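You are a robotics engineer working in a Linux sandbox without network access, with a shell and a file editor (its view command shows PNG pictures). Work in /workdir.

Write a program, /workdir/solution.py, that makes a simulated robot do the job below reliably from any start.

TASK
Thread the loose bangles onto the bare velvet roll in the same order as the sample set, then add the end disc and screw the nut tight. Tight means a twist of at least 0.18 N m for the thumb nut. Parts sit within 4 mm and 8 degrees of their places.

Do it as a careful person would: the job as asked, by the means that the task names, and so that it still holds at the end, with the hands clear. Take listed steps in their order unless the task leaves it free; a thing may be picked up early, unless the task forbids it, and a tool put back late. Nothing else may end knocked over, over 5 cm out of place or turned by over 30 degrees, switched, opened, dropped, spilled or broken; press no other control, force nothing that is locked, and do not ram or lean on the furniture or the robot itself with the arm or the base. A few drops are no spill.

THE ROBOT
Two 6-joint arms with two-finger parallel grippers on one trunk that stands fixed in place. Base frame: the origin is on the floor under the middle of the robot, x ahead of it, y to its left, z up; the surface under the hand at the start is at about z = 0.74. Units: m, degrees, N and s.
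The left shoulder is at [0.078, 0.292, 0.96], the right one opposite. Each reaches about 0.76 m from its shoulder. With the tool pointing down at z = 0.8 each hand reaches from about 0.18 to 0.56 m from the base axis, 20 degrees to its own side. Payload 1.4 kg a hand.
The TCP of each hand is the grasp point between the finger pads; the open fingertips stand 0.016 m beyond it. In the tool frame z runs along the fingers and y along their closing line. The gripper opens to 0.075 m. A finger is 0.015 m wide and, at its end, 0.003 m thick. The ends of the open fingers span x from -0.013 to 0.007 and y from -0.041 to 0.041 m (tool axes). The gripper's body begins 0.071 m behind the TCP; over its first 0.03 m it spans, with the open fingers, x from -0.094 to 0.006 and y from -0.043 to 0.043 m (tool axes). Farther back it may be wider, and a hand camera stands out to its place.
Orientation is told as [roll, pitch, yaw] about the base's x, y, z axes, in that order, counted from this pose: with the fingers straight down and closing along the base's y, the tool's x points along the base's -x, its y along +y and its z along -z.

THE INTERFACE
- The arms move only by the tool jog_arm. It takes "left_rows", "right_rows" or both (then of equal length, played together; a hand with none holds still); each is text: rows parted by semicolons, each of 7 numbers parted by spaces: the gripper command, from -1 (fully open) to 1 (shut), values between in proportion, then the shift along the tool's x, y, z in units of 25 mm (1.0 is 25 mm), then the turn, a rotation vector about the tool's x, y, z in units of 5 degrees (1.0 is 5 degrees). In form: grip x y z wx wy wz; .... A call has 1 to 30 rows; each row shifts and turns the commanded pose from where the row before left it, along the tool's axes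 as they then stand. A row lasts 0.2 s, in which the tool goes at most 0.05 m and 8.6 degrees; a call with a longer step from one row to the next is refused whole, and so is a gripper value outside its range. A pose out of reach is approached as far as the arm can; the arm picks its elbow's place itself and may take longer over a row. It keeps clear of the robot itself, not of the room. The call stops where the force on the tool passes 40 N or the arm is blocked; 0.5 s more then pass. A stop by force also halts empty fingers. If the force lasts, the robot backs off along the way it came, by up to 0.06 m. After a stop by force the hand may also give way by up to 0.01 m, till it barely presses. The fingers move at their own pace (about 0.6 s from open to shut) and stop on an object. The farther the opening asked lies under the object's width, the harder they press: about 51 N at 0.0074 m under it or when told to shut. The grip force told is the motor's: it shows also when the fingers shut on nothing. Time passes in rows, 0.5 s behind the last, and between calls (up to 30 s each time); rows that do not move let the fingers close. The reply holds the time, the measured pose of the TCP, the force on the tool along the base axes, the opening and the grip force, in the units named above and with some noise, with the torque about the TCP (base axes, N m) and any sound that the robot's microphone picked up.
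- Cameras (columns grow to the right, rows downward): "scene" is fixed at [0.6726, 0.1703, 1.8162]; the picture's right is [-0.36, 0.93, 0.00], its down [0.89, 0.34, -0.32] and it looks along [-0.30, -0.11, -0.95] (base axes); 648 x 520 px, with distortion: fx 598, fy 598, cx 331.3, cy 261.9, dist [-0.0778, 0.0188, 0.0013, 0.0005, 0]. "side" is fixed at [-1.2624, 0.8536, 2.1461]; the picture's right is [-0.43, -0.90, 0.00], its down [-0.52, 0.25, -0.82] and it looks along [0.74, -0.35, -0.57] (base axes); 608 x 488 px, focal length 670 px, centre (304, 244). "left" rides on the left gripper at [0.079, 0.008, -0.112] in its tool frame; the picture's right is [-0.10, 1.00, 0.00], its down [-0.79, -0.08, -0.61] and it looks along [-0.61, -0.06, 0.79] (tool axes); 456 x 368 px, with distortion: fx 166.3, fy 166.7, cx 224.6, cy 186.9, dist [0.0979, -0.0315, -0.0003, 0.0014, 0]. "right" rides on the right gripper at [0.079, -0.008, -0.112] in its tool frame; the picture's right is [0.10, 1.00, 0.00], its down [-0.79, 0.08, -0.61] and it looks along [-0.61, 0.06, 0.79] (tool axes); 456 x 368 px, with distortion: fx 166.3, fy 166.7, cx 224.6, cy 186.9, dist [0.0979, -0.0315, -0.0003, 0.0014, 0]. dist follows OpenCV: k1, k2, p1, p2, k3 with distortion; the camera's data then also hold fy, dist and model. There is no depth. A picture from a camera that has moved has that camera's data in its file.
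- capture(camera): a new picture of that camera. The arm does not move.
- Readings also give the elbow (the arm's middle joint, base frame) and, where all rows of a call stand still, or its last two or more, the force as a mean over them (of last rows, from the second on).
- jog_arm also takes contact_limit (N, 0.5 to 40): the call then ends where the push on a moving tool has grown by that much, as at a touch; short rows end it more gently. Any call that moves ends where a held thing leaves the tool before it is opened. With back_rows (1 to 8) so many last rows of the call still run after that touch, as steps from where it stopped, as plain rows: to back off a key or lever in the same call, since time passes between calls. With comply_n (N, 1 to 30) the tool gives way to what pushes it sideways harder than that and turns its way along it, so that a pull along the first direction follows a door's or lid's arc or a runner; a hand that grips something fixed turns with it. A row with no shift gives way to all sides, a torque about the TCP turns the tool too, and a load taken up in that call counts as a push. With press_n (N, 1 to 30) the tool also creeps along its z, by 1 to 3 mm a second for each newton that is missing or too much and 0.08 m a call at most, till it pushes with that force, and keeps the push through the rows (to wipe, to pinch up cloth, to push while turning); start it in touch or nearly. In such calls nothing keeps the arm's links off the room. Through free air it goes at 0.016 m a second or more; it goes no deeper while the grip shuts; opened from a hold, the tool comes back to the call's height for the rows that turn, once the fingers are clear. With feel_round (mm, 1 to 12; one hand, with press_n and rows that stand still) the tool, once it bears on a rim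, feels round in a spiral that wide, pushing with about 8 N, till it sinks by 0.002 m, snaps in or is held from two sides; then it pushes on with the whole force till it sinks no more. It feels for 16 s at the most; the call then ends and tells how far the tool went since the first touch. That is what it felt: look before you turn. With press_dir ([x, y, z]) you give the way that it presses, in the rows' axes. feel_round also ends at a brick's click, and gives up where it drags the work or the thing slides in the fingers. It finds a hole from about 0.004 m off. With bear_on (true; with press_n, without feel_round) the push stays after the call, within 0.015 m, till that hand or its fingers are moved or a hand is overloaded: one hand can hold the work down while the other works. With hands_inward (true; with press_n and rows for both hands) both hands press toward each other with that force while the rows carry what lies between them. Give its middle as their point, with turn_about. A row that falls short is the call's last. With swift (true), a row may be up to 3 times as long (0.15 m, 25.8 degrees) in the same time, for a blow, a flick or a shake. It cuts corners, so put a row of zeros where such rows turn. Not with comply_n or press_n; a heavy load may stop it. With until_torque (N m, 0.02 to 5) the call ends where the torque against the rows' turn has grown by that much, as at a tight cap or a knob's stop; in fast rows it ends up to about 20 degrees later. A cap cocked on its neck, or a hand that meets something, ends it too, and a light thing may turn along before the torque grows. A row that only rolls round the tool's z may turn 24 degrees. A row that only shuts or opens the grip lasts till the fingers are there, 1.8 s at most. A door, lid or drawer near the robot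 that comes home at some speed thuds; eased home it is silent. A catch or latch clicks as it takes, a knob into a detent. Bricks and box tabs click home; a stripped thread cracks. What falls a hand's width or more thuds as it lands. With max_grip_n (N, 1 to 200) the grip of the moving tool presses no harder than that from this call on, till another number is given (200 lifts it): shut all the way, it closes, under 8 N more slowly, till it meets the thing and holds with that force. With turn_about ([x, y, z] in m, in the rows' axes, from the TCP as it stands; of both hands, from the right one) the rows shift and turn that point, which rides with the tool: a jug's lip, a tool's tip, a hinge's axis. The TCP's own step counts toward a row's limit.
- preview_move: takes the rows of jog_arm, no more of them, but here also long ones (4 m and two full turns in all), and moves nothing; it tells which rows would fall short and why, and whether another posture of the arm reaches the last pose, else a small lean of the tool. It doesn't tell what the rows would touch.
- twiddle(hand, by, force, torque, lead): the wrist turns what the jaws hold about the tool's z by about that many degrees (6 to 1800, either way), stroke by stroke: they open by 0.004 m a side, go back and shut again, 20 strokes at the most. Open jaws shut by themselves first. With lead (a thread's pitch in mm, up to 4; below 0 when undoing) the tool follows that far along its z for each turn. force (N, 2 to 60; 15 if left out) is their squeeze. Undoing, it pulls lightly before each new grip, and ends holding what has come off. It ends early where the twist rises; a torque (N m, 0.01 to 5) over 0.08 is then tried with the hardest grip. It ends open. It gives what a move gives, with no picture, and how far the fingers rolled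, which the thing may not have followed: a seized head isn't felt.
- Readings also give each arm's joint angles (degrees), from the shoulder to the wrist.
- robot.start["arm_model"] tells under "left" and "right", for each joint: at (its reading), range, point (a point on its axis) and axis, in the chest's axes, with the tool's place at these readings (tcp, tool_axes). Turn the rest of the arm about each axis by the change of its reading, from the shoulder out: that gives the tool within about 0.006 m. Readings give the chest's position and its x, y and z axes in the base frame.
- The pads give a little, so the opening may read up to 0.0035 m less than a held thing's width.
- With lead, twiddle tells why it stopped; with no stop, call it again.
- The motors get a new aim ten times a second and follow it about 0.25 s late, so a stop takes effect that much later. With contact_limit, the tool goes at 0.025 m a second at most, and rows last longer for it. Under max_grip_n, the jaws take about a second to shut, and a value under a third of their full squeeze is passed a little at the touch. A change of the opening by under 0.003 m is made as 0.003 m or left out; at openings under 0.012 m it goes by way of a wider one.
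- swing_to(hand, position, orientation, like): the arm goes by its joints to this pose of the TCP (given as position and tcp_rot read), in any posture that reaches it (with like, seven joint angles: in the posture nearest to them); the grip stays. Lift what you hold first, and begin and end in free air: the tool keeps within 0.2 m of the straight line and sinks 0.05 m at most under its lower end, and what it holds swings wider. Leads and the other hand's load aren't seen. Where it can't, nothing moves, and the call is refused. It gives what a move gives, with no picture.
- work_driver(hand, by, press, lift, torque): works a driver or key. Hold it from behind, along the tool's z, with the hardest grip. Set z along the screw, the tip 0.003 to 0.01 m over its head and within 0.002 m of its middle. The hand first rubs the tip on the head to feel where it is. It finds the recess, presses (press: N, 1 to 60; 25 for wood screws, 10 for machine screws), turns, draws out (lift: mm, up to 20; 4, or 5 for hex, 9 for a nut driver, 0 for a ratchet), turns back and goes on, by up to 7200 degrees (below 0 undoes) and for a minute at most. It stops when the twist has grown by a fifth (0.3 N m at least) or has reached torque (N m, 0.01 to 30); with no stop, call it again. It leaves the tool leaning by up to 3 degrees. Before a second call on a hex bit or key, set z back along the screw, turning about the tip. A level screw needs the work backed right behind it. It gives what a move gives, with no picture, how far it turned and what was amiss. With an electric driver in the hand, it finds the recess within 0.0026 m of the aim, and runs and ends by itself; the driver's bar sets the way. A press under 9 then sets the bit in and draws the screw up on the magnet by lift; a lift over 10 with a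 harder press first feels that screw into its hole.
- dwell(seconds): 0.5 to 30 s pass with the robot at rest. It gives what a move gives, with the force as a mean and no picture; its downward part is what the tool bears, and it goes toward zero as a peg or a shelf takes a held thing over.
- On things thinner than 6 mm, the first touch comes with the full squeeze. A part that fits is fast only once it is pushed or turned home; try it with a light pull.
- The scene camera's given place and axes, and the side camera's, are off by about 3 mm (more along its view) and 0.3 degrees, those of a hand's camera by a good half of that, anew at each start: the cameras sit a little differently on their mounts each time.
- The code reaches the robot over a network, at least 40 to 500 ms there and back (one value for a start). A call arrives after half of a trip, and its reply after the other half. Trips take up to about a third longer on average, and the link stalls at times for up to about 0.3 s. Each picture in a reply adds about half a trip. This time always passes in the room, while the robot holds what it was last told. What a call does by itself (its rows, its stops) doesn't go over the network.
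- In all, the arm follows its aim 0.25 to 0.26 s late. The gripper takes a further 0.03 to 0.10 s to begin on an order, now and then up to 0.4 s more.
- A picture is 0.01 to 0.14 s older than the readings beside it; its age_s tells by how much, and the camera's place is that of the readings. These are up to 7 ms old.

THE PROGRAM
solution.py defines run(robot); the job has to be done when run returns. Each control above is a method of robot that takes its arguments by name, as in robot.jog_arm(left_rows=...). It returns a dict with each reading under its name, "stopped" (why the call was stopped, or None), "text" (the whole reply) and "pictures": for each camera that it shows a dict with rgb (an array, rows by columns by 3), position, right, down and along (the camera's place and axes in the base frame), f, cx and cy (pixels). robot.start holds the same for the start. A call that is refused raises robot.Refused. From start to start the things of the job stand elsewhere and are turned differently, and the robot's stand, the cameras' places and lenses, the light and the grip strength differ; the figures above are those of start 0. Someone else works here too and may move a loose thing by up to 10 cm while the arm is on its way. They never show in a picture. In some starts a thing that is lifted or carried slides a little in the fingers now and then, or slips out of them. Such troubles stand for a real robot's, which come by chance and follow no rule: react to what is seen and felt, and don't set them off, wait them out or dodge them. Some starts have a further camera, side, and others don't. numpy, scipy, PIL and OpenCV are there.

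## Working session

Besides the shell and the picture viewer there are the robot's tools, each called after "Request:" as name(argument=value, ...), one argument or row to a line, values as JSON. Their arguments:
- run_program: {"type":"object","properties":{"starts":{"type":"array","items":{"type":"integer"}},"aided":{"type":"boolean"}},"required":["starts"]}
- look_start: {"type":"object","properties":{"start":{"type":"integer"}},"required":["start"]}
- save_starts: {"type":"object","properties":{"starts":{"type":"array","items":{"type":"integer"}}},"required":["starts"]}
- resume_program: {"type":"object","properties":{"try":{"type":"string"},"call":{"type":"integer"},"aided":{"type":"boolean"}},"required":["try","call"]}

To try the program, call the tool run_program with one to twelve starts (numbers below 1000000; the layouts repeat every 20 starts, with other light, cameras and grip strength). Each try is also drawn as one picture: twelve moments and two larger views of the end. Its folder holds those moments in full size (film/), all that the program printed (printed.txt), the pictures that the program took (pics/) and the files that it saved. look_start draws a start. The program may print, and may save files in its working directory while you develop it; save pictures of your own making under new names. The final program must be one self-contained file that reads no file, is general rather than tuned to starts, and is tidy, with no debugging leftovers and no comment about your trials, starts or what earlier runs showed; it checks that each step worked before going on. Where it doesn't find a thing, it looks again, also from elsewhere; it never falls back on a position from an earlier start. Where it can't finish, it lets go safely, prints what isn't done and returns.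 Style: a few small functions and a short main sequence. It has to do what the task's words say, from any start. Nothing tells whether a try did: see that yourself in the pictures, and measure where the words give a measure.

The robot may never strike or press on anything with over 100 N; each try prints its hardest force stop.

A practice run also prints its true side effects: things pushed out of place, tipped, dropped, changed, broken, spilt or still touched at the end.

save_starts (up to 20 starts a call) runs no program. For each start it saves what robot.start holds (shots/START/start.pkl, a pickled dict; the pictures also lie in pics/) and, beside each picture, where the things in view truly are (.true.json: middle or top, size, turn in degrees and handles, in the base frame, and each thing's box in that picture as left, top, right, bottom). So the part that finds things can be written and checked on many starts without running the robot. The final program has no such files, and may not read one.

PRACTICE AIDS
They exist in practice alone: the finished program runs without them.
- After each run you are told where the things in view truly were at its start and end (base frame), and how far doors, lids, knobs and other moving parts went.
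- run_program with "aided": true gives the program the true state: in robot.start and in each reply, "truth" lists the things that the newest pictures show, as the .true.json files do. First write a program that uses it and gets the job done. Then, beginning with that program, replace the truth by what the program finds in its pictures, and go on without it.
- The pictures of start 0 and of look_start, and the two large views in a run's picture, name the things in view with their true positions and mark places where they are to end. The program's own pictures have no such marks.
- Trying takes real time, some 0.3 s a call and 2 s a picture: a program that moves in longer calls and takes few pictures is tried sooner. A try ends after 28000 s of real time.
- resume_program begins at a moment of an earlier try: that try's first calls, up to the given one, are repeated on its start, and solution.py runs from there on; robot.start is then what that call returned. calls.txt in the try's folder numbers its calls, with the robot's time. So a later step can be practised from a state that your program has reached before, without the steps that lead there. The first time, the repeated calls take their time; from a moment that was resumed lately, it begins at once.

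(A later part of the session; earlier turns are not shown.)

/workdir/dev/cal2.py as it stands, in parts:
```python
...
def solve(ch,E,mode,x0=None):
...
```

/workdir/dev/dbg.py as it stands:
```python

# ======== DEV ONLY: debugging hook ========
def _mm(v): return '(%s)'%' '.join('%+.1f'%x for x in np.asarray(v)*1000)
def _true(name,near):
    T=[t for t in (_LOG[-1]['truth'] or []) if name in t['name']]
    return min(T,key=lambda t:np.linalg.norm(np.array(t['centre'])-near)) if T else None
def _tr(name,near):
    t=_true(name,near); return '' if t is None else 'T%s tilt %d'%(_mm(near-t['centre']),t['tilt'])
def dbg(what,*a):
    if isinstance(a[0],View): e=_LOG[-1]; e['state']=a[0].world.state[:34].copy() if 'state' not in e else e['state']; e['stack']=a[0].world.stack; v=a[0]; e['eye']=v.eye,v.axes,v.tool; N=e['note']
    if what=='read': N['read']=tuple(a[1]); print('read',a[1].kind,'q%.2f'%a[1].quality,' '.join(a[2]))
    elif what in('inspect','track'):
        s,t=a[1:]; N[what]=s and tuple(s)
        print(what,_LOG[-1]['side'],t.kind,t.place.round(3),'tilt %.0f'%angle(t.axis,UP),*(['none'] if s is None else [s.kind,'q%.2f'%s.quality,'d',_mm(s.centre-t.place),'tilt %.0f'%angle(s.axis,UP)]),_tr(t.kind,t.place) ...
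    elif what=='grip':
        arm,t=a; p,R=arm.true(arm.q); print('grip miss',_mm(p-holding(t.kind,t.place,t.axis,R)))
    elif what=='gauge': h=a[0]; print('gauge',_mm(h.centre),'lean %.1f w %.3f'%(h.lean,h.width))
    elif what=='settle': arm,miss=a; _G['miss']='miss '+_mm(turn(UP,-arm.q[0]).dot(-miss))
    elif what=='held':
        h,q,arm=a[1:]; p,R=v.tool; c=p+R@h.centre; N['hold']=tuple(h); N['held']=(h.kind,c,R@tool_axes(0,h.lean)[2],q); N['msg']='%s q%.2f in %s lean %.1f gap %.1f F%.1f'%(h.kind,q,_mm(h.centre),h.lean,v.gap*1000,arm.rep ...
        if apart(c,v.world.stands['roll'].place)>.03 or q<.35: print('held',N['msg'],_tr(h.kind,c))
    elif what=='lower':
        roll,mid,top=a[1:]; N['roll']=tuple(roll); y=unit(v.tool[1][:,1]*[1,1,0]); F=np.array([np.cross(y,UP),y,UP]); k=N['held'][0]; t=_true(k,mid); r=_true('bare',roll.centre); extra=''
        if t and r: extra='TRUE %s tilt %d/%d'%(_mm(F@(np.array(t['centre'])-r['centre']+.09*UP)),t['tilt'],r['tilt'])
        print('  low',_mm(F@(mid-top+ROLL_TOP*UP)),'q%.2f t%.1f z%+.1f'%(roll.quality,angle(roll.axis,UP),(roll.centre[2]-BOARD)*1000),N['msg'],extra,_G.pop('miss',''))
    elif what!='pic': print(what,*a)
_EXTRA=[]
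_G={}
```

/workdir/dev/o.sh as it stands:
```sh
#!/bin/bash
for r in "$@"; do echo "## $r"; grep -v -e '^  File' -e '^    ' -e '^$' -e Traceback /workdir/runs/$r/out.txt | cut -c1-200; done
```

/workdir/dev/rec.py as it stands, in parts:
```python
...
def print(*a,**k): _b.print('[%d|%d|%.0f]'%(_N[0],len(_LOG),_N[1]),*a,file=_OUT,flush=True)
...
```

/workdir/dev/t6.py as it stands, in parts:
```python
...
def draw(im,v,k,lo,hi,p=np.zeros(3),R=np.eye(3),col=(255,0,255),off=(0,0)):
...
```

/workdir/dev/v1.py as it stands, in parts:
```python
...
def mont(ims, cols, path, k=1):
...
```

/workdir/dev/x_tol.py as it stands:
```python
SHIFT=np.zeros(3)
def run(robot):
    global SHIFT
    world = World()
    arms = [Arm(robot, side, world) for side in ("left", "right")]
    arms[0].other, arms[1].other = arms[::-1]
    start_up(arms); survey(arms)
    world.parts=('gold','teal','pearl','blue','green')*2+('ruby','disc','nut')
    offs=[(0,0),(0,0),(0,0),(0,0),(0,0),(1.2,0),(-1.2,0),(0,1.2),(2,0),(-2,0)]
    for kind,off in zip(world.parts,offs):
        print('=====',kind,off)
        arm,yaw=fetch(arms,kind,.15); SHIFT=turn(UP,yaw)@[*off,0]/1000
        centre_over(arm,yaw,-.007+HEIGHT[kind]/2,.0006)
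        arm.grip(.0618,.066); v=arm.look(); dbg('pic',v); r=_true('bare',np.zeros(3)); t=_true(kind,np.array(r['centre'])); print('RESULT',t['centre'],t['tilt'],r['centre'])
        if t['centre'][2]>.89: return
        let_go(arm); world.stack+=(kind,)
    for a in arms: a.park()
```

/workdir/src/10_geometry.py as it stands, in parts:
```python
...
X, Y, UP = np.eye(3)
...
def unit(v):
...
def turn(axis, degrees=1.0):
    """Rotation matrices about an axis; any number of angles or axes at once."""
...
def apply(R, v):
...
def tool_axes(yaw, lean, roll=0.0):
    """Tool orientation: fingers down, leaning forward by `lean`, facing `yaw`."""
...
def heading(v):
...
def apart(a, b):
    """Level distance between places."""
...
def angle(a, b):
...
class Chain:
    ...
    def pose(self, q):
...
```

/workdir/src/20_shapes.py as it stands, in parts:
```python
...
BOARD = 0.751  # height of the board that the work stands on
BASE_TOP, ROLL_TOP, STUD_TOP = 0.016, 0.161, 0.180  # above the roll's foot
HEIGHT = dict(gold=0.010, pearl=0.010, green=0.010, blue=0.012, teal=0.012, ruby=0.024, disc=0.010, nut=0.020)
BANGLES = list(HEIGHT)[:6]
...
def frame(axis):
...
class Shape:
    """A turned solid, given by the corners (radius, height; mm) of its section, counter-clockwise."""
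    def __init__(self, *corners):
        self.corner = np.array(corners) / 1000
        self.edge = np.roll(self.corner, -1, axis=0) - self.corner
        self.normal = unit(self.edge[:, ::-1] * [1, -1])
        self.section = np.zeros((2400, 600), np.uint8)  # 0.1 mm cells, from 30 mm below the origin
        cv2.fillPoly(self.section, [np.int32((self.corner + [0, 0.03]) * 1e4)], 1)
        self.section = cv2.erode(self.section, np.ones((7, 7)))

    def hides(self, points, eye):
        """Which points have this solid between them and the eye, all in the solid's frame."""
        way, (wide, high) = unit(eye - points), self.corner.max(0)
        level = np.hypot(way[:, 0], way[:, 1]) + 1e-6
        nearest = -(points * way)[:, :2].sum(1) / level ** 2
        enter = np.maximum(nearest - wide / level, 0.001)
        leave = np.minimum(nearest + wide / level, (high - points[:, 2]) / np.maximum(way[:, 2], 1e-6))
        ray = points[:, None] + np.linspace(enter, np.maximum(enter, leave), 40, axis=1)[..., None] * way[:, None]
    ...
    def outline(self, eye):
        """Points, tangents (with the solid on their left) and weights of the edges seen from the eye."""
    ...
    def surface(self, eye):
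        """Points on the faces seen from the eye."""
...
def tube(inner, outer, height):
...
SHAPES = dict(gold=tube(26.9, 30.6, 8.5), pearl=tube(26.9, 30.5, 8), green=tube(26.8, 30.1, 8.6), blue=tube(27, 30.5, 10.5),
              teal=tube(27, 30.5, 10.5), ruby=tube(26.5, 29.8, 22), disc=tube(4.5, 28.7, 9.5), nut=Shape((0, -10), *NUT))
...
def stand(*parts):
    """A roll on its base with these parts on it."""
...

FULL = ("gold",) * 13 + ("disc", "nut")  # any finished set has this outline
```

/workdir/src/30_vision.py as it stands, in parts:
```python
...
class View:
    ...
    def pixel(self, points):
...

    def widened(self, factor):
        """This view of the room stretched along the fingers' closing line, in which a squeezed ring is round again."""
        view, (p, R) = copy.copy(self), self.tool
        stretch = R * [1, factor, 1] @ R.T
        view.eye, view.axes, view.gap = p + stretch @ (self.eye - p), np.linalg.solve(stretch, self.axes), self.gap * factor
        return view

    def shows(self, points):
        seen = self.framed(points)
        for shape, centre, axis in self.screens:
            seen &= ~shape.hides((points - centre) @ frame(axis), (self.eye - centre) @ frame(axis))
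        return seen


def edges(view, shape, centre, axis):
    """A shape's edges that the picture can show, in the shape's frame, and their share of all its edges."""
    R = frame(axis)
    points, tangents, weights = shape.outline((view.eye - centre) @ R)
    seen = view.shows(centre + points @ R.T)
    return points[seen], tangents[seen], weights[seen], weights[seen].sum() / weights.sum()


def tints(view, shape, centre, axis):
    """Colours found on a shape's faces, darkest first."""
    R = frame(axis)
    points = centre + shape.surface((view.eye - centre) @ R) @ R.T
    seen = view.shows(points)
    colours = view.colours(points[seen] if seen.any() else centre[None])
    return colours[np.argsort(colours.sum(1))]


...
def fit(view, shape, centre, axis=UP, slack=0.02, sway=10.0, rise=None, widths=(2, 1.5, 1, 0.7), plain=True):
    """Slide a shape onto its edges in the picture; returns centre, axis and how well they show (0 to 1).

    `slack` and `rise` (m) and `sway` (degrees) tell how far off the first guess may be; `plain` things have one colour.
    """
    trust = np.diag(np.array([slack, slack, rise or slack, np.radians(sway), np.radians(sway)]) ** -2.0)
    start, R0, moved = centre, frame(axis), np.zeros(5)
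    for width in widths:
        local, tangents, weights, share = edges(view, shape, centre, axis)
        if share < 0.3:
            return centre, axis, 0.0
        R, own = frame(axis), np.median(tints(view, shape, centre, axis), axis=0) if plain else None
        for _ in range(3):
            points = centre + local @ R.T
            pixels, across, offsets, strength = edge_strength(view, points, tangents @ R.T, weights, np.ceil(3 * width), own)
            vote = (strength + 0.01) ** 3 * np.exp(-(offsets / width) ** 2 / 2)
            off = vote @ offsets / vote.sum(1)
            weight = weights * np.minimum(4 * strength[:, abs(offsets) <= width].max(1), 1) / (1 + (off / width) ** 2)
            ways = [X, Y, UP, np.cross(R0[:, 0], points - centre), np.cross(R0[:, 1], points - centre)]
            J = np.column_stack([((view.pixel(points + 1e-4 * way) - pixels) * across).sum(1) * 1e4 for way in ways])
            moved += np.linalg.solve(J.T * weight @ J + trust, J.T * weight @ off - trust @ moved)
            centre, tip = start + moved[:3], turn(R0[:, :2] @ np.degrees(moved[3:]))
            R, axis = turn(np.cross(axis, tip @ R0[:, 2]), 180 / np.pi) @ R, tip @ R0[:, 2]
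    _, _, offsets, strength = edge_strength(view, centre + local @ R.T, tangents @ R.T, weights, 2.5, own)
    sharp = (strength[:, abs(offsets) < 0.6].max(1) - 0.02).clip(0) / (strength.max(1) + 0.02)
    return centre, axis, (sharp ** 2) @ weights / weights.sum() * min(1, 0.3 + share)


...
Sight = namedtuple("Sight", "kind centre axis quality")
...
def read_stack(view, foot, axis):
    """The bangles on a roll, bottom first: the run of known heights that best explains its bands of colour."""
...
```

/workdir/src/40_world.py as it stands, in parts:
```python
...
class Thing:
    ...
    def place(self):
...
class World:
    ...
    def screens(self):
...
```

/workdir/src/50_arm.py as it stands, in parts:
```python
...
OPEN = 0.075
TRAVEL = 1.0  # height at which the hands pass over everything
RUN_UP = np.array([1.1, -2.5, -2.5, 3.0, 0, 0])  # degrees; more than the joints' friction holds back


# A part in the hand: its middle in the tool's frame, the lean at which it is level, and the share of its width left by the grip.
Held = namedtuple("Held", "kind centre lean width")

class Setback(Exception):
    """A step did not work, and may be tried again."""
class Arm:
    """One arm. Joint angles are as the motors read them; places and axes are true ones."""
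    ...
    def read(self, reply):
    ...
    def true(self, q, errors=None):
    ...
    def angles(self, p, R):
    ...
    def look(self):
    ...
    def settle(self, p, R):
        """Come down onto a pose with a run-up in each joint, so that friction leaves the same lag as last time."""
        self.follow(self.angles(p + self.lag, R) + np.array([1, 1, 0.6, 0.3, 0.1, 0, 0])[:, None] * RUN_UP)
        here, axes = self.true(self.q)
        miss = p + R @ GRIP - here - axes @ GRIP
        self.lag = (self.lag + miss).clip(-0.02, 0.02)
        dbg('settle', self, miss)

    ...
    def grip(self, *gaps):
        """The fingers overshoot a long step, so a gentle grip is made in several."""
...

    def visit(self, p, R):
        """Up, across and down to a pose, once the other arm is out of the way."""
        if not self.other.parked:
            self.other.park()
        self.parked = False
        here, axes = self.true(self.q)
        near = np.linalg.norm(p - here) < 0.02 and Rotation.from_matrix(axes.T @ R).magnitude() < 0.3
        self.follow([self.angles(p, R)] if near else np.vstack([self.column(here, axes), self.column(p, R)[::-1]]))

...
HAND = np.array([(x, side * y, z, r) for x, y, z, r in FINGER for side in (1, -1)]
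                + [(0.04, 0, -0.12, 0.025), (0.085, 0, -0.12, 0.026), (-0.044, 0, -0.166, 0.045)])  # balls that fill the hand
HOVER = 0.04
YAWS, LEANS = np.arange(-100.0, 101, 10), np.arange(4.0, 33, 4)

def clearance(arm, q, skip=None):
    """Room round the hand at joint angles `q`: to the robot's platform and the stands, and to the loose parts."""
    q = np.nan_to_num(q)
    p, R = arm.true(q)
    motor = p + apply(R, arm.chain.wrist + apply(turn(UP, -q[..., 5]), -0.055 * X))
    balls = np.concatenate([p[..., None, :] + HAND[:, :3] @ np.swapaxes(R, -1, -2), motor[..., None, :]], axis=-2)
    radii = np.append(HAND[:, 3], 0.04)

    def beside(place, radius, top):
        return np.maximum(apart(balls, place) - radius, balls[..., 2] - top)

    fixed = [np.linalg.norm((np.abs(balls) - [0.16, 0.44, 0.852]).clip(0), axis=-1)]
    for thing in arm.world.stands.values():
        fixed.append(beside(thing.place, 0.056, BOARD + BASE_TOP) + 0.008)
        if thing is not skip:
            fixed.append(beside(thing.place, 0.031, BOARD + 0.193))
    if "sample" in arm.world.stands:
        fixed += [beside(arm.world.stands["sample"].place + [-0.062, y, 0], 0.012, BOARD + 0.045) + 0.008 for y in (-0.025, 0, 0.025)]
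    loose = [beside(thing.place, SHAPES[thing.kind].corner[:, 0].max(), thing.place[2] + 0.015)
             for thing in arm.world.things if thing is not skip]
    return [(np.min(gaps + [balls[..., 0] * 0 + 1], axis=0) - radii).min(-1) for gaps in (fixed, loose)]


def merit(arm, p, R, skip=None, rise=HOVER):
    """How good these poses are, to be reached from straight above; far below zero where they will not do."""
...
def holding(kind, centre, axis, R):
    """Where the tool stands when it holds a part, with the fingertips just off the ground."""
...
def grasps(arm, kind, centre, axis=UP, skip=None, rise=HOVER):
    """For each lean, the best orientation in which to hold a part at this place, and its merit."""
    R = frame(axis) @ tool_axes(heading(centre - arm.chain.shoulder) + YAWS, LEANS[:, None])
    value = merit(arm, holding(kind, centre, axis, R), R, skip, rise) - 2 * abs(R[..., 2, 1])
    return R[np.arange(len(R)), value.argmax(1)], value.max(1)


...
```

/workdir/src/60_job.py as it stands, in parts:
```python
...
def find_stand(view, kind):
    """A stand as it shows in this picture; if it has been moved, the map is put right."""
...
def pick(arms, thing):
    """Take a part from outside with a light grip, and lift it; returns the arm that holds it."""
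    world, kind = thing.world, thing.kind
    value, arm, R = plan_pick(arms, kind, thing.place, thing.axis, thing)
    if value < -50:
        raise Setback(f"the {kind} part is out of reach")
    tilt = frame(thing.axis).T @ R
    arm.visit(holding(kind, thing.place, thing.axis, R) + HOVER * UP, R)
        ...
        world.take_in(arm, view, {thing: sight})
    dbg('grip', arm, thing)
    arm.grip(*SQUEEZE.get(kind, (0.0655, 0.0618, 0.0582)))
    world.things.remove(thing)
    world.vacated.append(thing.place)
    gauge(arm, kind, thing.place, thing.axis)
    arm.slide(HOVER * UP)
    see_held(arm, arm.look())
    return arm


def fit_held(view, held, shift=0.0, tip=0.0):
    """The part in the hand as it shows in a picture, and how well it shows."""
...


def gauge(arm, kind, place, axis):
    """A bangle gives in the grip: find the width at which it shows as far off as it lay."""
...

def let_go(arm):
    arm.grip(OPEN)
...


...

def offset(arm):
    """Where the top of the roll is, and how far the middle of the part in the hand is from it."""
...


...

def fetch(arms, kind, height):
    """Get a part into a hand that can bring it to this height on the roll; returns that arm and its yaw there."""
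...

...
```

```bash
cd /workdir
python3 - <<'EOF'
def sub(f,a,b,cnt=1):
    s=open(f).read(); assert a in s,(f,a); open(f,'w').write(s.replace(a,b,cnt))
# shapes: squeeze
sub('src/20_shapes.py','''        self.section = cv2.erode(self.section, np.ones((7, 7)))
''','''        self.section = cv2.erode(self.section, np.ones((7, 7)))
        self.squeeze = np.eye(3)

    def squeezed(self, way, share):
        """This solid narrowed to a share of its width along a direction in the room."""
        shape = copy.copy(self)
        shape.squeeze = np.eye(3) + (share - 1) * np.outer(way, way)
        return shape
''')
sub('src/20_shapes.py','''FULL = (''','''FINGER_SHAPE = Shape((0, -2), (9, -2), (24, 60), (0, 60))  # wraps a finger, from its tip up
FULL = (''')
s=open('src/30_vision.py').read()
a=s.index('    def widened('); b=s.index('    def shows(')
s=s[:a]+s[b:]
a=s.index('def edges('); b=s.index('def tints(')
s=s[:a]+'''def edges(view, shape, centre, axis):
    """A shape's edges that the picture can show, counted from its centre, and their share of all its edges."""
    R = shape.squeeze @ frame(axis)
    points, tangents, weights = shape.outline(np.linalg.solve(R, view.eye - centre))
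    seen = view.shows(centre + points @ R.T)
    return points[seen] @ R.T, tangents[seen] @ R.T, weights[seen], weights[seen].sum() / weights.sum()


'''+s[b:]
s=s.replace('''    R = frame(axis)
    points = centre + shape.surface((view.eye - centre) @ R) @ R.T''','''    R = shape.squeeze @ frame(axis)
    points = centre + shape.surface(np.linalg.solve(R, view.eye - centre)) @ R.T''')
s=s.replace('R, own = frame(axis), np.median','R, own = np.eye(3), np.median')
s=s.replace('if share < 0.3:','if share < 0.2:')
open('src/30_vision.py','w').write(s)
sub('dev/off.py','v.pixel(c+P@frame(ax).T)','v.pixel(c+P)')

s=open('src/50_arm.py').read()
s=s.replace('''# A part in the hand: its middle in the tool's frame, the lean at which it is level, and the share of its width left by the grip.
Held = namedtuple("Held", "kind centre lean width")''','''Held = namedtuple("Held", "kind centre lean")  # a part's middle in the tool's frame, and the lean at which it is level''')
s=s.replace('RUN_UP = np.array([1.1,','RUN_UP = np.array([1.5,')
s=s.replace('self.lag = (self.lag + miss).clip(-0.02, 0.02)','self.lag = (self.lag + miss * (1 if np.linalg.norm(miss) > 0.002 else 0.5)).clip(-0.02, 0.02)')
s=s.replace('''    def visit(self, p, R):
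        """Up, across and down to a pose, once the other arm is out of the way."""
        if not self.other.parked:''','''    def visit(self, p, R, alone=True):
        """Up, across and down to a pose; as a rule once the other arm is out of the way."""
        if alone and not self.other.parked:''')
s=s.replace('''def clearance(arm, q, skip=None):
    """Room round the hand at joint angles `q`: to the robot's platform and the stands, and to the loose parts."""
    q = np.nan_to_num(q)
    p, R = arm.true(q)
    motor = p + apply(R, arm.chain.wrist + apply(turn(UP, -q[..., 5]), -0.055 * X))
    balls = np.concatenate([p[..., None, :] + HAND[:, :3] @ np.swapaxes(R, -1, -2), motor[..., None, :]], axis=-2)
    radii = np.append(HAND[:, 3], 0.04)
''','''def hand_balls(arm, q):
    """Centres and radii of balls that fill the hand and the wrist at joint angles `q`."""
    q = np.nan_to_num(q)
    p, R = arm.true(q)
    motor = p + apply(R, arm.chain.wrist + apply(turn(UP, -q[..., 5]), -0.055 * X))
    centres = [p[..., None, :] + HAND[:, :3] @ np.swapaxes(R, -1, -2), motor[..., None, :]]
    return np.concatenate(centres, axis=-2), np.append(HAND[:, 3], 0.04)


def clearance(arm, q, skip=None):
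    """Room round the hand at joint angles `q`: to the robot's platform and the stands, and to the loose parts."""
    balls, radii = hand_balls(arm, q)
''')
s+='''

def plan_watch(arm, p, R):
    """Merit and pose for the other hand, to see the top of the roll across this hand's line of sight."""
    other, top = arm.other, arm.world.stands["roll"].place + ROLL_TOP * UP
    axes = tool_axes(heading(top - other.chain.shoulder) + YAWS, 28.0)
    backs = np.arange(0.12, 0.26, 0.02)[:, None]
    places = top + 0.07 * UP - backs[..., None] * unit(axes[..., 2] * [1, 1, 0])
    axes = np.broadcast_to(axes, (*places.shape, 3))
    mine, radii = hand_balls(arm, arm.angles(p + np.array([0, 0.03, 0.06])[:, None] * UP, R))
    theirs = hand_balls(other, other.angles(places, axes))[0][..., None, None, :]
    gap = (np.linalg.norm(theirs - mine, axis=-1) - radii - radii[:, None, None]).min((-1, -2, -3))
    across = abs(unit(axes[..., 2] * [1, 1, 0]) @ R[:, 1])
    value = merit(other, places, axes, rise=0) + 6 * across - 15 * backs - 100 * ((gap < 0.035) | (across < 0.6))
    best = np.unravel_index(value.argmax(), value.shape)
    return value[best], places[best], axes[best]
'''
open('src/50_arm.py','w').write(s)

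s=open('src/60_job.py').read()
s=s.replace('''    dbg('grip', arm, thing)
''','''    dbg('grip', arm, thing)
    p, R = view.tool
    arm.held = Held(kind, R.T @ (thing.place - p) * [1, 0, 1], np.degrees(np.arcsin(-R[:, 0] @ thing.axis)))
''').replace('    gauge(arm, kind, thing.place, thing.axis)\n','')
a=s.index('def fit_held'); b=s.index('def let_go')
s=s[:a]+'''def held_part(arm, shift=0.0, tip=0.0):
    """Shape, middle and axis of the part in the hand; a bangle gives in the grip."""
    (p, R), (kind, centre, lean) = arm.true(arm.q), arm.held
    shape = SHAPES[kind].squeezed(R[:, 1], min(1, arm.reply["finger_gap"] / 0.062) if kind in BANGLES else 1)
    return shape, p + R @ (centre + shift), R @ tool_axes(0, lean + tip)[2]


def see_held(arm, view):
    """Measure how the part sits in the fingers; returns its middle."""
    (p, R), kind = arm.true(arm.q), arm.held.kind
    fits = [fit(view, *held_part(arm), slack=0.003, sway=0.5 if kind == "nut" else 3)]
    if fits[0][2] < 0.5:
        fits += [fit(view, *held_part(arm, shift, tip), slack=0.005) for shift in (0.004 * X, -0.004 * X, 0.004 * UP) for tip in (-15, 0, 15)]
    middle, axis, quality = max(fits, key=lambda found: found[2])
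    dbg('held', view, Sight(kind, middle, axis, quality), arm)
    if quality < 0.35:
        raise Setback(f"the {kind} part is not in the fingers")
    arm.held = Held(kind, R.T @ (middle - p), np.degrees(np.arcsin(-R[:, 0] @ axis)))
    return middle


'''+s[b:]
a=s.index('def offset('); b=s.index('def fetch')
s=s[:a]+'''def roll_top(view, last):
    """The roll itself, without the loosely seated parts on it; where its top is hidden, it keeps its last lean."""
    world = view.world
    last, sway = (last, 0.2) if last else (find_stand(view, "roll"), 1)
    view.screens = [screen for screen in view.screens if screen[1][2] > BOARD + 0.05 or apart(screen[1], last.centre) > 0.05]
    if world.stack:
        high = sum(HEIGHT[kind] for kind in world.stack) + 0.011 * ("disc" in world.stack)
        view.screens.append((tube(8, 33, high * 1000), last.centre + (BASE_TOP + high / 2) * last.axis, last.axis))
    return Sight("roll", *fit(view, stand(), last.centre, last.axis, slack=0.003, sway=sway, plain=False))


def offsets(arm):
    """Again and again: where the part in the hand is from the top of the roll.

    A camera is sure only across its line of sight, so the two hands' cameras are taken together.
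    """
    own = other = None
    while True:
        view, across = arm.look(), arm.other.look()
        middle = see_held(arm, view)
        view.screens.append(held_part(arm))
        own = roll_top(view, own)
        (p, R), screens = arm.true(arm.q), across.screens
        tips = [p + R @ [-0.003, side * (view.gap / 2 + 0.003), 0.016] for side in (1, -1)]
        across.screens = screens + [held_part(arm)] + [(FINGER_SHAPE, tip, -R[:, 2]) for tip in tips]
        other = roll_top(across, other)
        tops = [roll.centre + ROLL_TOP * roll.axis for roll in (own, other)]
        across.screens = screens + [(FINGER_SHAPE, tip + tops[1] - tops[0], -R[:, 2]) for tip in tips]
        shape, _, axis = held_part(arm)
        beside, _, quality = fit(across, shape, middle + tops[1] - tops[0], axis, slack=0.004, sway=2)
        weights = []
        for eye, top in zip((view.eye, across.eye), tops):
            ray = unit(top - eye)
            level = unit(np.cross(ray, UP))
            weights.append(np.outer(level, level) + 0.03 * (np.eye(3) - 0.9 * np.outer(ray, ray)))
        miss = np.linalg.solve(sum(weights), weights[0] @ (middle - tops[0]) + weights[1] @ (beside - tops[1]))
        dbg('lower', view, own, miss, middle - tops[0], across, other, beside, quality, arm)
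        if min(own.quality, other.quality, quality) < 0.3:
            raise Setback(f"the {arm.held.kind} part and the roll do not show together")
        yield miss


def centre_over(arm, yaw, height, within):
    """Bring the part in the hand onto the roll's axis, at this height over its top, with the other hand watching."""
    R = tool_axes(yaw, arm.held.lean)
    p = arm.world.stands["roll"].place + (ROLL_TOP + height) * UP - R @ arm.held.centre
    value, *pose = plan_watch(arm, p, R)
    dbg('watch', value, yaw, heading(pose[1][:, 2]), apart(pose[0], p))
    if value < -50:
        raise Setback("the other hand cannot watch the roll")
    arm.visit(p + HOVER * UP, R)
    arm.other.visit(*pose, alone=False)
    for step, miss in zip(range(14), offsets(arm)):
        if np.hypot(*(miss - SHIFT)[:2]) < within * (1 + step / 14) and abs(miss[2] - height) < 0.0025:
            return
        (here, axes), R = arm.true(arm.q), tool_axes(yaw, arm.held.lean)
        arm.settle(here + (axes - R) @ arm.held.centre - miss + (height + 0.015 * (step == 0)) * UP + SHIFT, R)
    raise Setback(f"the {arm.held.kind} part cannot be centred over the roll")


'''+s[b:]
open('src/60_job.py','w').write(s)

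open('dev/dbg.py','w').write('''

# ======== DEV ONLY: debugging hook ========
_EXTRA=[]; _G={}
def _mm(v): return '(%s)'%' '.join('%+.1f'%x for x in np.asarray(v)*1000)
def _true(name,near):
    T=[t for e in _LOG[-2:][::-1] for t in (e['truth'] or []) if name in t['name']]
    return min(T,key=lambda t:round(np.linalg.norm(np.array(t['centre'])-near)/.2)) if name=='bare' and T else min(T,key=lambda t:np.linalg.norm(np.array(t['centre'])-near)) if T else None
def _tr(name,near):
    t=_true(name,near); return '' if t is None else 'T%s tilt %d'%(_mm(near-t['centre']),t['tilt'])
def _note(v):
    e=v.entry; e.setdefault('state',v.state); e['stack']=v.world.stack; e['stands']={k:t.place for k,t in v.world.stands.items()}; return e['note']
_look=Arm.look
def _look2(self):
    v=_look(self); v.entry=_LOG[-1]; v.state=self.world.state[:34].copy(); _note(v); return v
Arm.look=_look2
def _item(N,shape,c,ax): N.setdefault('items',[]).append((shape.corner*1000,shape.squeeze,c,ax))
def dbg(what,*a):
    if a and isinstance(a[0],View): v=a[0]; N=_note(v)
    if what=='read': N['read']=tuple(a[1]); _item(N,stand(*(v.world.stack if a[1].kind=='roll' else FULL)),*a[1][1:3]); print('read',a[1].kind,'q%.2f'%a[1].quality,' '.join(a[2]))
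    elif what in('inspect','track'):
        s,t=a[1:]; N[what]=s and tuple(s)
        if s: _item(N,SHAPES[s.kind],s.centre,s.axis)
        print(what,v.entry['side'],t.kind,t.place.round(3),'tilt %.0f'%angle(t.axis,UP),*(['none'] if s is None else [s.kind,'q%.2f'%s.quality,'d',_mm(s.centre-t.place),'tilt %.0f'%angle(s.axis,UP)]),_tr(t.kind,t.place),_G.pop('miss',''))
    elif what=='grip':
        arm,t=a; p,R=arm.true(arm.q); print('grip miss',_mm(p-holding(t.kind,t.place,t.axis,R)))
    elif what=='settle': arm,miss=a; _G['miss']='m'+_mm(turn(UP,-arm.q[0]).dot(-miss))
    elif what=='held':
        s,arm=a[1:]; p,R=v.tool; N['held']=tuple(s); _item(N,held_part(arm)[0],s.centre,s.axis)
        N['msg']='q%.2f in%s L%.1f/%.0f g%.1f'%(s.quality,_mm(R.T@(s.centre-p)),np.degrees(np.arcsin(-R[:,0]@s.axis)),np.degrees(np.arcsin(R[:,1]@s.axis)),v.gap*1000)
        if apart(s.centre,v.world.stands['roll'].place)>.03 or s.quality<.35: print('held',s.kind,N['msg'],_tr(s.kind,s.centre))
    elif what=='lower':
        own,miss,m1,v2,other,beside,q,arm=a[1:]; N2=_note(v2); _item(N,stand(),*own[1:3]); _item(N2,stand(),*other[1:3]); sh,_,ax=held_part(arm); _item(N2,sh,beside,ax)
        y=unit(v.tool[1][:,1]*[1,1,0]); F=np.array([np.cross(y,UP),y,UP]); k=arm.held.kind; t=_true(k,beside); r=_true('bare',own.centre); extra=''; N['miss']=miss
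        if t and r: N['true']=np.array(t['centre'])-r['centre']+(.09-ROLL_TOP)*UP; extra='TRUE%s %d/%d'%(_mm(F@N['true']),t['tilt'],r['tilt'])
        print('  low',_mm(F@miss),extra,'own%+.1f'%((F@m1)[0]*1000),'q%.2f/%.2f/%.2f'%(own.quality,other.quality,q),N['msg'],_G.pop('miss',''))
    elif what!='pic': print(what,*(np.round(x,3) if isinstance(x,(float,np.ndarray)) else x for x in a))
''')
open('dev/sh.py','w').write('''"""sh.py RUN idxlist [half=60] [k=3] [-n]: crops with the fits noted at run time (half>150: whole picture)"""
from off import *
run=sys.argv[1]; D,W,A=setup(run); idx=eval(sys.argv[2]); args=[a for a in sys.argv[3:] if a[0]!='-']; s=int(args[0]) if args else 60; k=float(args[1]) if len(args)>1 else 3; ims=[]
for i in idx:
    e=D['log'][i]; v=vw(D,W,A,i); items=[]
    for corner,sq,c,ax in e['note'].get('items',[]):
        sh=Shape(*corner); sh.squeeze=sq; items.append((sh,c,ax,''))
    cx,cy=228,165
    if items: _,c,ax,_=max(items,key=lambda t:t[1][2]); cx,cy=v.pixel(c+(.12*ax if c[2]<.76 and len(items[0][0].corner)>7 else 0)).clip(s,[456-s,368-s]).astype(int)
    box=None if s>150 else (cx-s,cx+s,cy-s,cy+s)
    im=draw(v,items if '-n' not in sys.argv else [],k,box).copy(); cv2.putText(im,str(i),(4,16),0,.6,(255,255,0),2); ims.append(im)
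mont(ims,max(1,1700//ims[0].shape[1]),'view/a.png')
''')
sub('dev/x_tol.py',"centre_over(arm,yaw,-.007+HEIGHT[kind]/2,.0006)","centre_over(arm,yaw,-.0065+HEIGHT[kind]/2,.0006)")
sub('dev/x_tol.py',"arm.grip(.0618,.066); v=arm.look();","arm.grip(OPEN); v=arm.other.look();")
sub('dev/x_tol.py',"        let_go(arm); world.stack+=(kind,)","        let_go(arm); world.stack+=(kind,); v=arm.other.look(); s=find_stand(v,'roll'); dbg('read',v,s,read_stack(v,s.centre,s.axis))")
EOF
bash dev/build.sh src/*.py dev/x_tol.py dev/dbg.py
```

```text
(no output)
```

Request:
run_program(
  starts=[203,200],
  aided=true,
)

```text
start 203: the program ran to its end; ended at 401 s after 203 calls; force stops 0; side effects: none; picture: runs/022_start203/film.png
truly, at the start (base frame, m): bare bangle roll middle [0.528, -0.065, 0.841], turned -89.0 degrees; gold chain bangle middle [0.377, -0.235, 0.756], turned 166.0 degrees; teal silk bangle middle [0.405, 0.323, 0.746], turned -72.0 degrees; pearl bangle middle [0.502, -0.365, 0.756], turned -89.0 degrees; blue silk bangle middle [0.359, -0.138, 0.757], turned -133.0 degrees; green silk bangle middle [0.501, -0.271, 0.756], turned -89.0 degrees; broad ruby bangle middle [0.587, 0.063, 0.763], turned 163.0 degrees; green silk bangle middle [0.393, 0.233, 0.756], turned -89.0 degrees; blue silk bangle middle [0.496, 0.05, 0.757], turned -3.0 degrees; pearl bangle middle [0.523, 0.164, 0.756], turned -52.0 degrees; teal silk bangle middle [0.349, -0.38, 0.755], turned 88.0 degrees; gold chain bangle middle [0.388, 0.057, 0.756], turned 98.0 degrees; end disc middle [0.576, 0.272, 0.756], turned -22.0 degrees; thumb nut middle [0.411, -0.025, 0.761], turned -116.0 degrees; bangle set board middle [0.498, -0.066, 0.745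], turned -89.0 degrees; sample bangle set middle [0.6, -0.279, 0.847], turned -89.0 degrees
truly, at the end (base frame, m): bare bangle roll middle [0.528, -0.065, 0.841], turned -89.0 degrees; gold chain bangle middle [0.528, -0.065, 0.778], turned 179.0 degrees; teal silk bangle middle [0.405, 0.323, 0.746], turned -72.0 degrees; pearl bangle middle [0.528, -0.064, 0.897], turned -81.0 degrees; blue silk bangle middle [0.359, -0.138, 0.757], turned -133.0 degrees; green silk bangle middle [0.501, -0.271, 0.756], turned -89.0 degrees; broad ruby bangle middle [0.587, 0.063, 0.763], turned 163.0 degrees; green silk bangle middle [0.393, 0.233, 0.756], turned -89.0 degrees; blue silk bangle middle [0.496, 0.05, 0.757], turned -3.0 degrees; pearl bangle middle [0.523, 0.164, 0.756], turned -52.0 degrees; teal silk bangle middle [0.527, -0.066, 0.789], turned 145.0 degrees; gold chain bangle middle [0.388, 0.057, 0.756], turned 98.0 degrees; end disc middle [0.576, 0.272, 0.756], turned -22.0 degrees; thumb nut middle [0.411, -0.025, 0.761], turned -116.0 degrees; bangle set board middle [0.498, -0.066, 0.745], turned -89.0 degrees; sample bangle set middle [0.6, -0.279, 0.847], turned -89.0 degrees

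start 200: the program ran to its end; ended at 414 s after 143 calls; force stops 0; side effects: none; picture: runs/022_start200/film.png
truly, at the start (base frame, m): bare bangle roll middle [0.375, 0.025, 0.841], turned -90.0 degrees; gold chain bangle middle [0.238, -0.109, 0.756], turned -123.0 degrees; teal silk bangle middle [0.321, 0.429, 0.746], turned 128.0 degrees; pearl bangle middle [0.352, -0.334, 0.753], turned -178.0 degrees; blue silk bangle middle [0.268, 0.146, 0.757], turned -173.0 degrees; green silk bangle middle [0.345, -0.18, 0.756], turned -90.0 degrees; broad ruby bangle middle [0.498, 0.164, 0.762], turned 31.0 degrees; green silk bangle middle [0.245, 0.325, 0.756], turned -90.0 degrees; blue silk bangle middle [0.395, -0.076, 0.757], turned -2.0 degrees; pearl bangle middle [0.361, 0.165, 0.756], turned 161.0 degrees; teal silk bangle middle [0.245, -0.275, 0.757], turned -90.0 degrees; gold chain bangle middle [0.24, 0.245, 0.756], turned 98.0 degrees; end disc middle [0.424, 0.319, 0.756], turned 116.0 degrees; thumb nut middle [0.245, 0.025, 0.761], turned -90.0 degrees; sample bangle set middle [0.444, -0.19, 0.847], turned -90.0 degrees; bangle set board middle [0.345, 0.025, 0.745], turned -90.0 degrees
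truly, at the end (base frame, m): bare bangle roll middle [0.375, 0.025, 0.841], turned -90.0 degrees; gold chain bangle middle [0.374, 0.025, 0.778], turned -94.0 degrees; teal silk bangle middle [0.376, 0.025, 0.789], turned 60.0 degrees; pearl bangle middle [0.352, -0.334, 0.753], turned -178.0 degrees; blue silk bangle middle [0.268, 0.146, 0.757], turned -173.0 degrees; green silk bangle middle [0.345, -0.18, 0.756], turned -90.0 degrees; broad ruby bangle middle [0.498, 0.164, 0.762], turned 31.0 degrees; green silk bangle middle [0.245, 0.325, 0.756], turned -90.0 degrees; blue silk bangle middle [0.395, -0.076, 0.757], turned -2.0 degrees; pearl bangle middle [0.352, 0.17, 0.756], turned 172.0 degrees; teal silk bangle middle [0.245, -0.275, 0.757], turned -90.0 degrees; gold chain bangle middle [0.24, 0.245, 0.756], turned 98.0 degrees; end disc middle [0.424, 0.319, 0.756], turned 116.0 degrees; thumb nut middle [0.245, 0.025, 0.761], turned -90.0 degrees; bangle set board middle [0.345, 0.025, 0.745], turned -90.0 degrees; sample bangle set middle [0.444, -0.19, 0.847], turned -90.0 degrees
```

```bash
cd /workdir && dev/o.sh 022_start203 022_start200 | grep -v -e track -e 'grip miss' -e inspect -e STOPPED| cut -c1-190 | head -130
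```

```text
## 022_start203
[47|16|133] ===== gold (0, 0)
[63|21|190] held gold q0.75 in(+3.4 +0.8 +12.1) L24.7/-0 g57.6 T(-2.5 +0.3 +2.0) tilt 1
[63|21|190] watch 8.51 26.982 -57.909 0.16
[69|23|211]   low (-0.5 +0.1 +28.8) TRUE(-0.9 +0.5 +29.0) 1/0 own-0.6 q0.73/0.76/0.63 q0.76 in(+3.7 +0.7 +11.3) L25.3/-0 g57.6 
[72|25|214]   low (-3.8 +4.0 +20.1) TRUE(-4.4 +4.5 +21.0) 1/0 own-3.9 q0.71/0.77/0.63 q0.75 in(+3.8 +0.8 +11.4) L25.1/-0 g57.6 m(-4.0 +1.9 +5.9)
[75|27|216]   low (-0.2 -0.9 -0.5) TRUE(+0.4 -1.3 +0.0) 1/0 own+0.3 q0.71/0.76/0.62 q0.72 in(+4.0 +0.9 +11.1) L24.9/0 g57.6 m(+0.4 -0.7 +1.0)
[78|29|219]   low (-0.6 +1.3 -1.0) TRUE(+0.5 +0.9 +0.0) 1/0 own+0.1 q0.69/0.76/0.61 q0.72 in(+3.9 +0.9 +11.2) L25.1/0 g57.6 m(-0.7 +1.2 +0.4)
[81|31|221]   low (+0.5 -1.2 -5.4) TRUE(+0.4 -1.3 -4.0) 1/0 own-0.8 q0.71/0.76/0.53 q0.59 in(+4.1 +0.9 +10.9) L25.0/0 g57.6 m(-0.8 -1.1 -2.8)
[84|33|224]   low (-1.6 +0.8 -0.4) TRUE(-0.9 +0.5 +1.0) 1/0 own-1.6 q0.70/0.76/0.62 q0.75 in(+4.0 +0.8 +11.0) L24.9/0 g57.6 m(-0.6 +0.8 +0.9)
[87|35|226]   low (+0.7 +1.6 -0.5) TRUE(+0.9 +1.8 +1.0) 1/0 own+0.2 q0.70/0.77/0.51 q0.74 in(+4.0 +0.8 +10.8) L25.3/0 g57.6 m(+0.5 +1.7 +1.0)
[90|37|229]   low (+0.1 -2.5 +1.2) TRUE(+0.4 -1.3 +2.0) 1/0 own+1.1 q0.71/0.76/0.60 q0.68 in(+3.0 +0.1 +11.3) L26.7/-2 g57.6 m(+0.8 -1.7 +2.0)
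[93|39|232]   low (-0.4 +0.6 -3.7) TRUE(+0.0 +0.0 -3.0) 3/0 own-0.5 q0.70/0.76/0.64 q0.71 in(+3.9 +0.9 +11.2) L24.9/0 g57.6 m(-0.6 -0.4 -1.8)
[94|39|233] heard: thud
[95|40|233] RESULT [0.528, -0.065, 0.778] 0 [0.528, -0.065, 0.841]
[98|41|236] read roll q0.67 gold
[98|41|236] ===== teal (0, 0)
[117|46|276] held teal q0.78 in(+1.4 +0.7 +15.4) L27.3/2 g58.4 T(-1.2 +0.7 +0.8) tilt 13
[117|46|276] watch 8.51 26.984 -57.913 0.16
[124|48|300]   low (-2.8 -1.3 +33.2) TRUE(-2.7 -0.9 +33.0) 3/0 own-1.1 q0.75/0.77/0.66 q0.78 in(+1.6 +0.7 +15.0) L27.5/2 g58.4 
[127|50|302]   low (-1.3 +6.7 +20.8) TRUE(-2.2 +6.7 +22.0) 3/0 own-0.5 q0.77/0.77/0.67 q0.75 in(+1.7 +0.8 +14.7) L27.7/2 g58.4 m(-2.5 +4.2 +6.5)
[130|52|305]   low (+0.8 -0.1 -0.2) TRUE(+0.0 +0.0 +1.0) 3/0 own+1.5 q0.74/0.72/0.67 q0.72 in(+2.1 +0.7 +13.8) L28.0/3 g58.4 m(+0.8 +0.2 -0.1)
[133|54|308]   low (-0.6 +1.2 -4.9) TRUE(-1.3 +1.8 -4.0) 3/0 own-1.1 q0.75/0.72/0.58 q0.63 in(+2.4 +0.3 +13.1) L28.3/3 g58.4 m(-0.6 +1.3 -4.1)
[136|56|310]   low (+2.3 -0.1 +3.6) TRUE(+1.3 +0.4 +5.0) 3/0 own+2.4 q0.75/0.74/0.71 q0.75 in(+2.0 +0.7 +14.4) L28.5/2 g58.4 m(+1.9 -0.5 +3.8)
[139|58|313]   low (-1.3 -0.8 -2.4) TRUE(-2.7 -0.9 -1.0) 3/0 own-1.4 q0.73/0.74/0.60 q0.70 in(+1.6 +0.9 +14.7) L26.8/2 g58.4 m(-1.7 -0.7 -2.1)
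[142|60|315]   low (+0.1 +0.6 +2.2) TRUE(-0.9 +0.5 +3.0) 3/0 own+0.9 q0.71/0.74/0.68 q0.74 in(+1.7 +0.7 +14.7) L27.2/2 g58.4 m(+0.8 +0.6 +2.9)
[145|62|318]   low (+0.5 +0.5 -2.1) TRUE(+0.0 +0.0 -1.0) 3/0 own+1.3 q0.74/0.73/0.67 q0.73 in(+1.5 +0.8 +14.9) L26.7/2 g58.4 m(+0.2 +0.4 -1.7)
[147|63|319] RESULT [0.527, -0.066, 0.789] 0 [0.528, -0.065, 0.841]
[150|64|322] read roll q0.66 gold teal
[150|64|322] ===== pearl (0, 0)
[168|69|356] held pearl q0.59 in(+0.9 +0.8 +13.3) L24.7/-0 g57.6 T(-2.7 +1.1 +0.4) tilt 1
[168|69|356] watch 8.511 26.983 -57.934 0.16
[174|71|376]   low (-2.7 -0.4 +30.2) TRUE(-1.3 -0.4 +30.0) 1/0 own+0.9 q0.75/0.76/0.58 q0.68 in(+0.3 +0.6 +14.7) L24.6/-0 g57.6 
[177|73|379]   low (-3.7 +4.6 +11.6) TRUE(-3.1 +5.0 +12.0) 1/0 own-1.3 q0.76/0.72/0.65 q0.70 in(+0.4 +0.5 +14.5) L25.0/-0 g57.6 m(-5.6 +2.5 -2.0)
[180|75|381]   low (+0.8 -2.5 +1.4) TRUE(+0.4 -1.3 +3.0) 1/0 own+3.4 q0.71/0.72/0.59 q0.66 in(+0.1 +0.4 +15.4) L25.1/1 g57.6 m(+0.6 -1.8 +3.0)
[183|77|384]   low (-0.2 +1.2 -4.0) TRUE(+0.5 +0.9 -3.0) 1/0 own+2.7 q0.71/0.70/0.57 q0.65 in(+0.3 +0.6 +15.4) L25.6/-1 g57.6 m(+0.5 +0.9 -2.5)
[186|79|386]   low (+0.5 +1.0 +2.3) TRUE(+0.5 +0.9 +3.0) 2/0 own+2.7 q0.70/0.73/0.57 q0.71 in(+0.2 +0.6 +14.7) L24.7/-0 g57.6 m(-0.1 +0.5 +3.6)
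[189|81|389]   low (-1.1 +0.4 -3.1) TRUE(+0.5 +0.9 -2.0) 1/0 own+2.9 q0.73/0.70/0.54 q0.59 in(+0.1 +0.7 +15.8) L25.4/-1 g57.6 m(+0.2 +0.6 -1.4)
[192|83|391]   low (+1.9 -1.2 -0.4) TRUE(+1.8 -0.9 +1.0) 2/0 own+4.3 q0.73/0.73/0.58 q0.64 in(+0.1 +0.4 +15.6) L25.3/1 g57.6 m(+0.4 -0.9 +1.4)
[195|85|394]   low (-1.0 -0.3 -3.8) TRUE(+0.0 +0.0 -3.0) 2/0 own+3.4 q0.71/0.70/0.54 q0.63 in(-0.2 +0.9 +16.4) L25.3/-1 g57.6 m(+0.5 -0.6 -2.7)
[198|87|396]   low (+0.7 -1.0 -0.1) TRUE(+0.9 -0.5 +2.0) 2/0 own+2.9 q0.73/0.72/0.56 q0.63 in(+0.5 +0.3 +15.2) L25.8/1 g57.6 m(-0.6 -0.3 +2.2)
[201|89|399]   low (+0.2 +0.3 +0.1) TRUE(+0.5 +0.9 +1.0) 2/0 own+1.7 q0.72/0.71/0.57 q0.65 in(+0.8 +0.5 +14.2) L25.6/0 g57.6 m(+0.1 -0.0 +0.8)
[203|90|401] RESULT [0.528, -0.064, 0.898] 19 [0.528, -0.065, 0.841]
[203|90|401] cpu 62.681520501
## 022_start200
[48|16|155] ===== gold (0, 0)
[66|21|235] held gold q0.65 in(+1.4 -0.8 +11.7) L12.3/0 g57.2 T(+1.0 -7.1 +1.5) tilt 1
[66|21|235] watch 8.652 -41.691 45.252 0.16
[71|23|253]   low (-2.5 -3.6 +39.7) TRUE(-3.1 -4.1 +40.0) 0/0 own-2.3 q0.68/0.83/0.51 q0.76 in(+1.8 -0.6 +10.9) L12.5/1 g57.2 
[74|25|257]   low (-4.2 +3.7 +11.1) TRUE(-4.1 +3.1 +12.0) 1/0 own-3.8 q0.70/0.85/0.63 q0.78 in(+1.9 -0.6 +10.6) L12.9/1 g57.2 m(-4.2 +2.1 -3.4)
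[77|27|261]   low (+0.5 -0.2 +0.8) TRUE(+0.0 +0.0 +1.0) 1/0 own+0.1 q0.70/0.83/0.54 q0.78 in(+2.1 -0.6 +10.2) L13.1/0 g57.2 m(+0.0 -0.2 +2.7)
[79|28|264] RESULT [0.374, 0.025, 0.778] 0 [0.375, 0.025, 0.841]
[82|29|267] read roll q0.70 gold
[82|29|267] ===== teal (0, 0)
[100|34|311] held teal q0.75 in(+0.8 -0.4 +9.7) L17.9/0 g57.0 T(-0.5 -4.5 +0.6) tilt 1
[100|34|311] watch 8.653 -41.687 45.257 0.16
[106|36|334]   low (+0.2 +0.1 +38.9) TRUE(+0.7 -0.7 +40.0) 1/0 own+0.0 q0.71/0.81/0.47 q0.73 in(+1.0 -0.4 +9.2) L18.2/-0 g57.0 
[109|38|338]   low (+1.0 -2.4 +17.8) TRUE(+1.2 -2.9 +18.0) 2/0 own+0.2 q0.76/0.87/0.66 q0.74 in(+1.1 -0.4 +8.8) L18.7/-0 g57.0 m(+0.3 -3.0 +1.8)
[112|40|341]   low (+0.8 +0.3 -0.2) TRUE(+0.7 +0.7 +0.0) 3/0 own-0.4 q0.75/0.82/0.68 q0.73 in(+1.3 -0.4 +8.5) L18.8/-0 g57.0 m(+0.9 +0.6 +0.8)
[115|42|345]   low (-0.2 +0.3 -0.2) TRUE(+0.0 +0.0 +1.0) 3/0 own-1.2 q0.75/0.82/0.66 q0.73 in(+1.2 -0.4 +8.6) L18.7/-0 g57.0 m(+0.0 +0.0 +0.6)
[117|43|348] RESULT [0.376, 0.025, 0.789] 0 [0.375, 0.025, 0.841]
[120|44|351] read roll q0.69 gold teal
[120|44|351] ===== pearl (0, 0)
[137|49|392] held pearl q0.61 in(-0.1 -0.8 +13.7) L16.7/0 g58.4 T(+1.9 -5.4 -1.6) tilt 1
[137|49|392] watch 8.653 -41.69 45.263 0.16
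[143|51|412] held pearl q0.20 in(-4.9 -0.8 +11.8) L30.0/7 g58.0 T(+27.5 -152.3 +198.9) tilt 0
<run_path>.Setback: the pearl part is not in the fingers
[143|51|412] cpu 54.967345772
```

```bash
cd /workdir && dev/o.sh 022_start200 | tail -12 | cut -c1-190; tail -12 runs/022_start200/calls.txt | cut -c1-200; rm -f view/*.png; python3 dev/sh.py 022_start203 "[87,88,89,22]" 45 9
```

```text
[120|44|351] read roll q0.69 gold teal
[120|44|351] ===== pearl (0, 0)
[125|45|371] inspect left pearl [0.362 0.16  0.753] tilt 0 pearl q0.53 d (-2.5 +1.5 +3.3) tilt 3 T(+1.3 -4.6 -3.5) tilt 0 
[128|46|378] track left pearl [0.362 0.16  0.753] tilt 0 pearl q0.54 d (-2.7 -0.0 +3.7) tilt 2 T(+1.3 -4.6 -3.5) tilt 0 m(+1.7 +0.3 -1.8)
[130|47|381] track left pearl [0.361 0.16  0.754] tilt 0 pearl q0.50 d (-1.0 +0.4 +1.0) tilt 2 T(+0.5 -5.3 -2.2) tilt 0 m(+0.6 -1.2 +0.2)
[132|48|384] track left pearl [0.361 0.16  0.754] tilt 0 pearl q0.58 d (-0.4 -0.1 +0.6) tilt 2 T(+0.2 -5.3 -2.0) tilt 0 m(-1.0 -0.0 +0.0)
[132|48|384] grip miss (-0.8 +0.5 -0.3)
[137|49|392] held pearl q0.61 in(-0.1 -0.8 +13.7) L16.7/0 g58.4 T(+1.9 -5.4 -1.6) tilt 1
[137|49|392] watch 8.653 -41.69 45.263 0.16
[143|51|412] held pearl q0.20 in(-4.9 -0.8 +11.8) L30.0/7 g58.0 T(+27.5 -152.3 +198.9) tilt 0
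<run_path>.Setback: the pearl part is not in the fingers
[143|51|412] cpu 54.967345772
132 384.7 s capture
133 386.6 s jog_arm
134 387.9 s jog_arm
135 389.9 s jog_arm
136 391.5 s jog_arm
137 391.9 s capture
138 399.0 s jog_arm
139 401.4 s jog_arm
140 408.3 s jog_arm
141 412.1 s jog_arm
142 412.6 s capture
143 413.2 s capture
```

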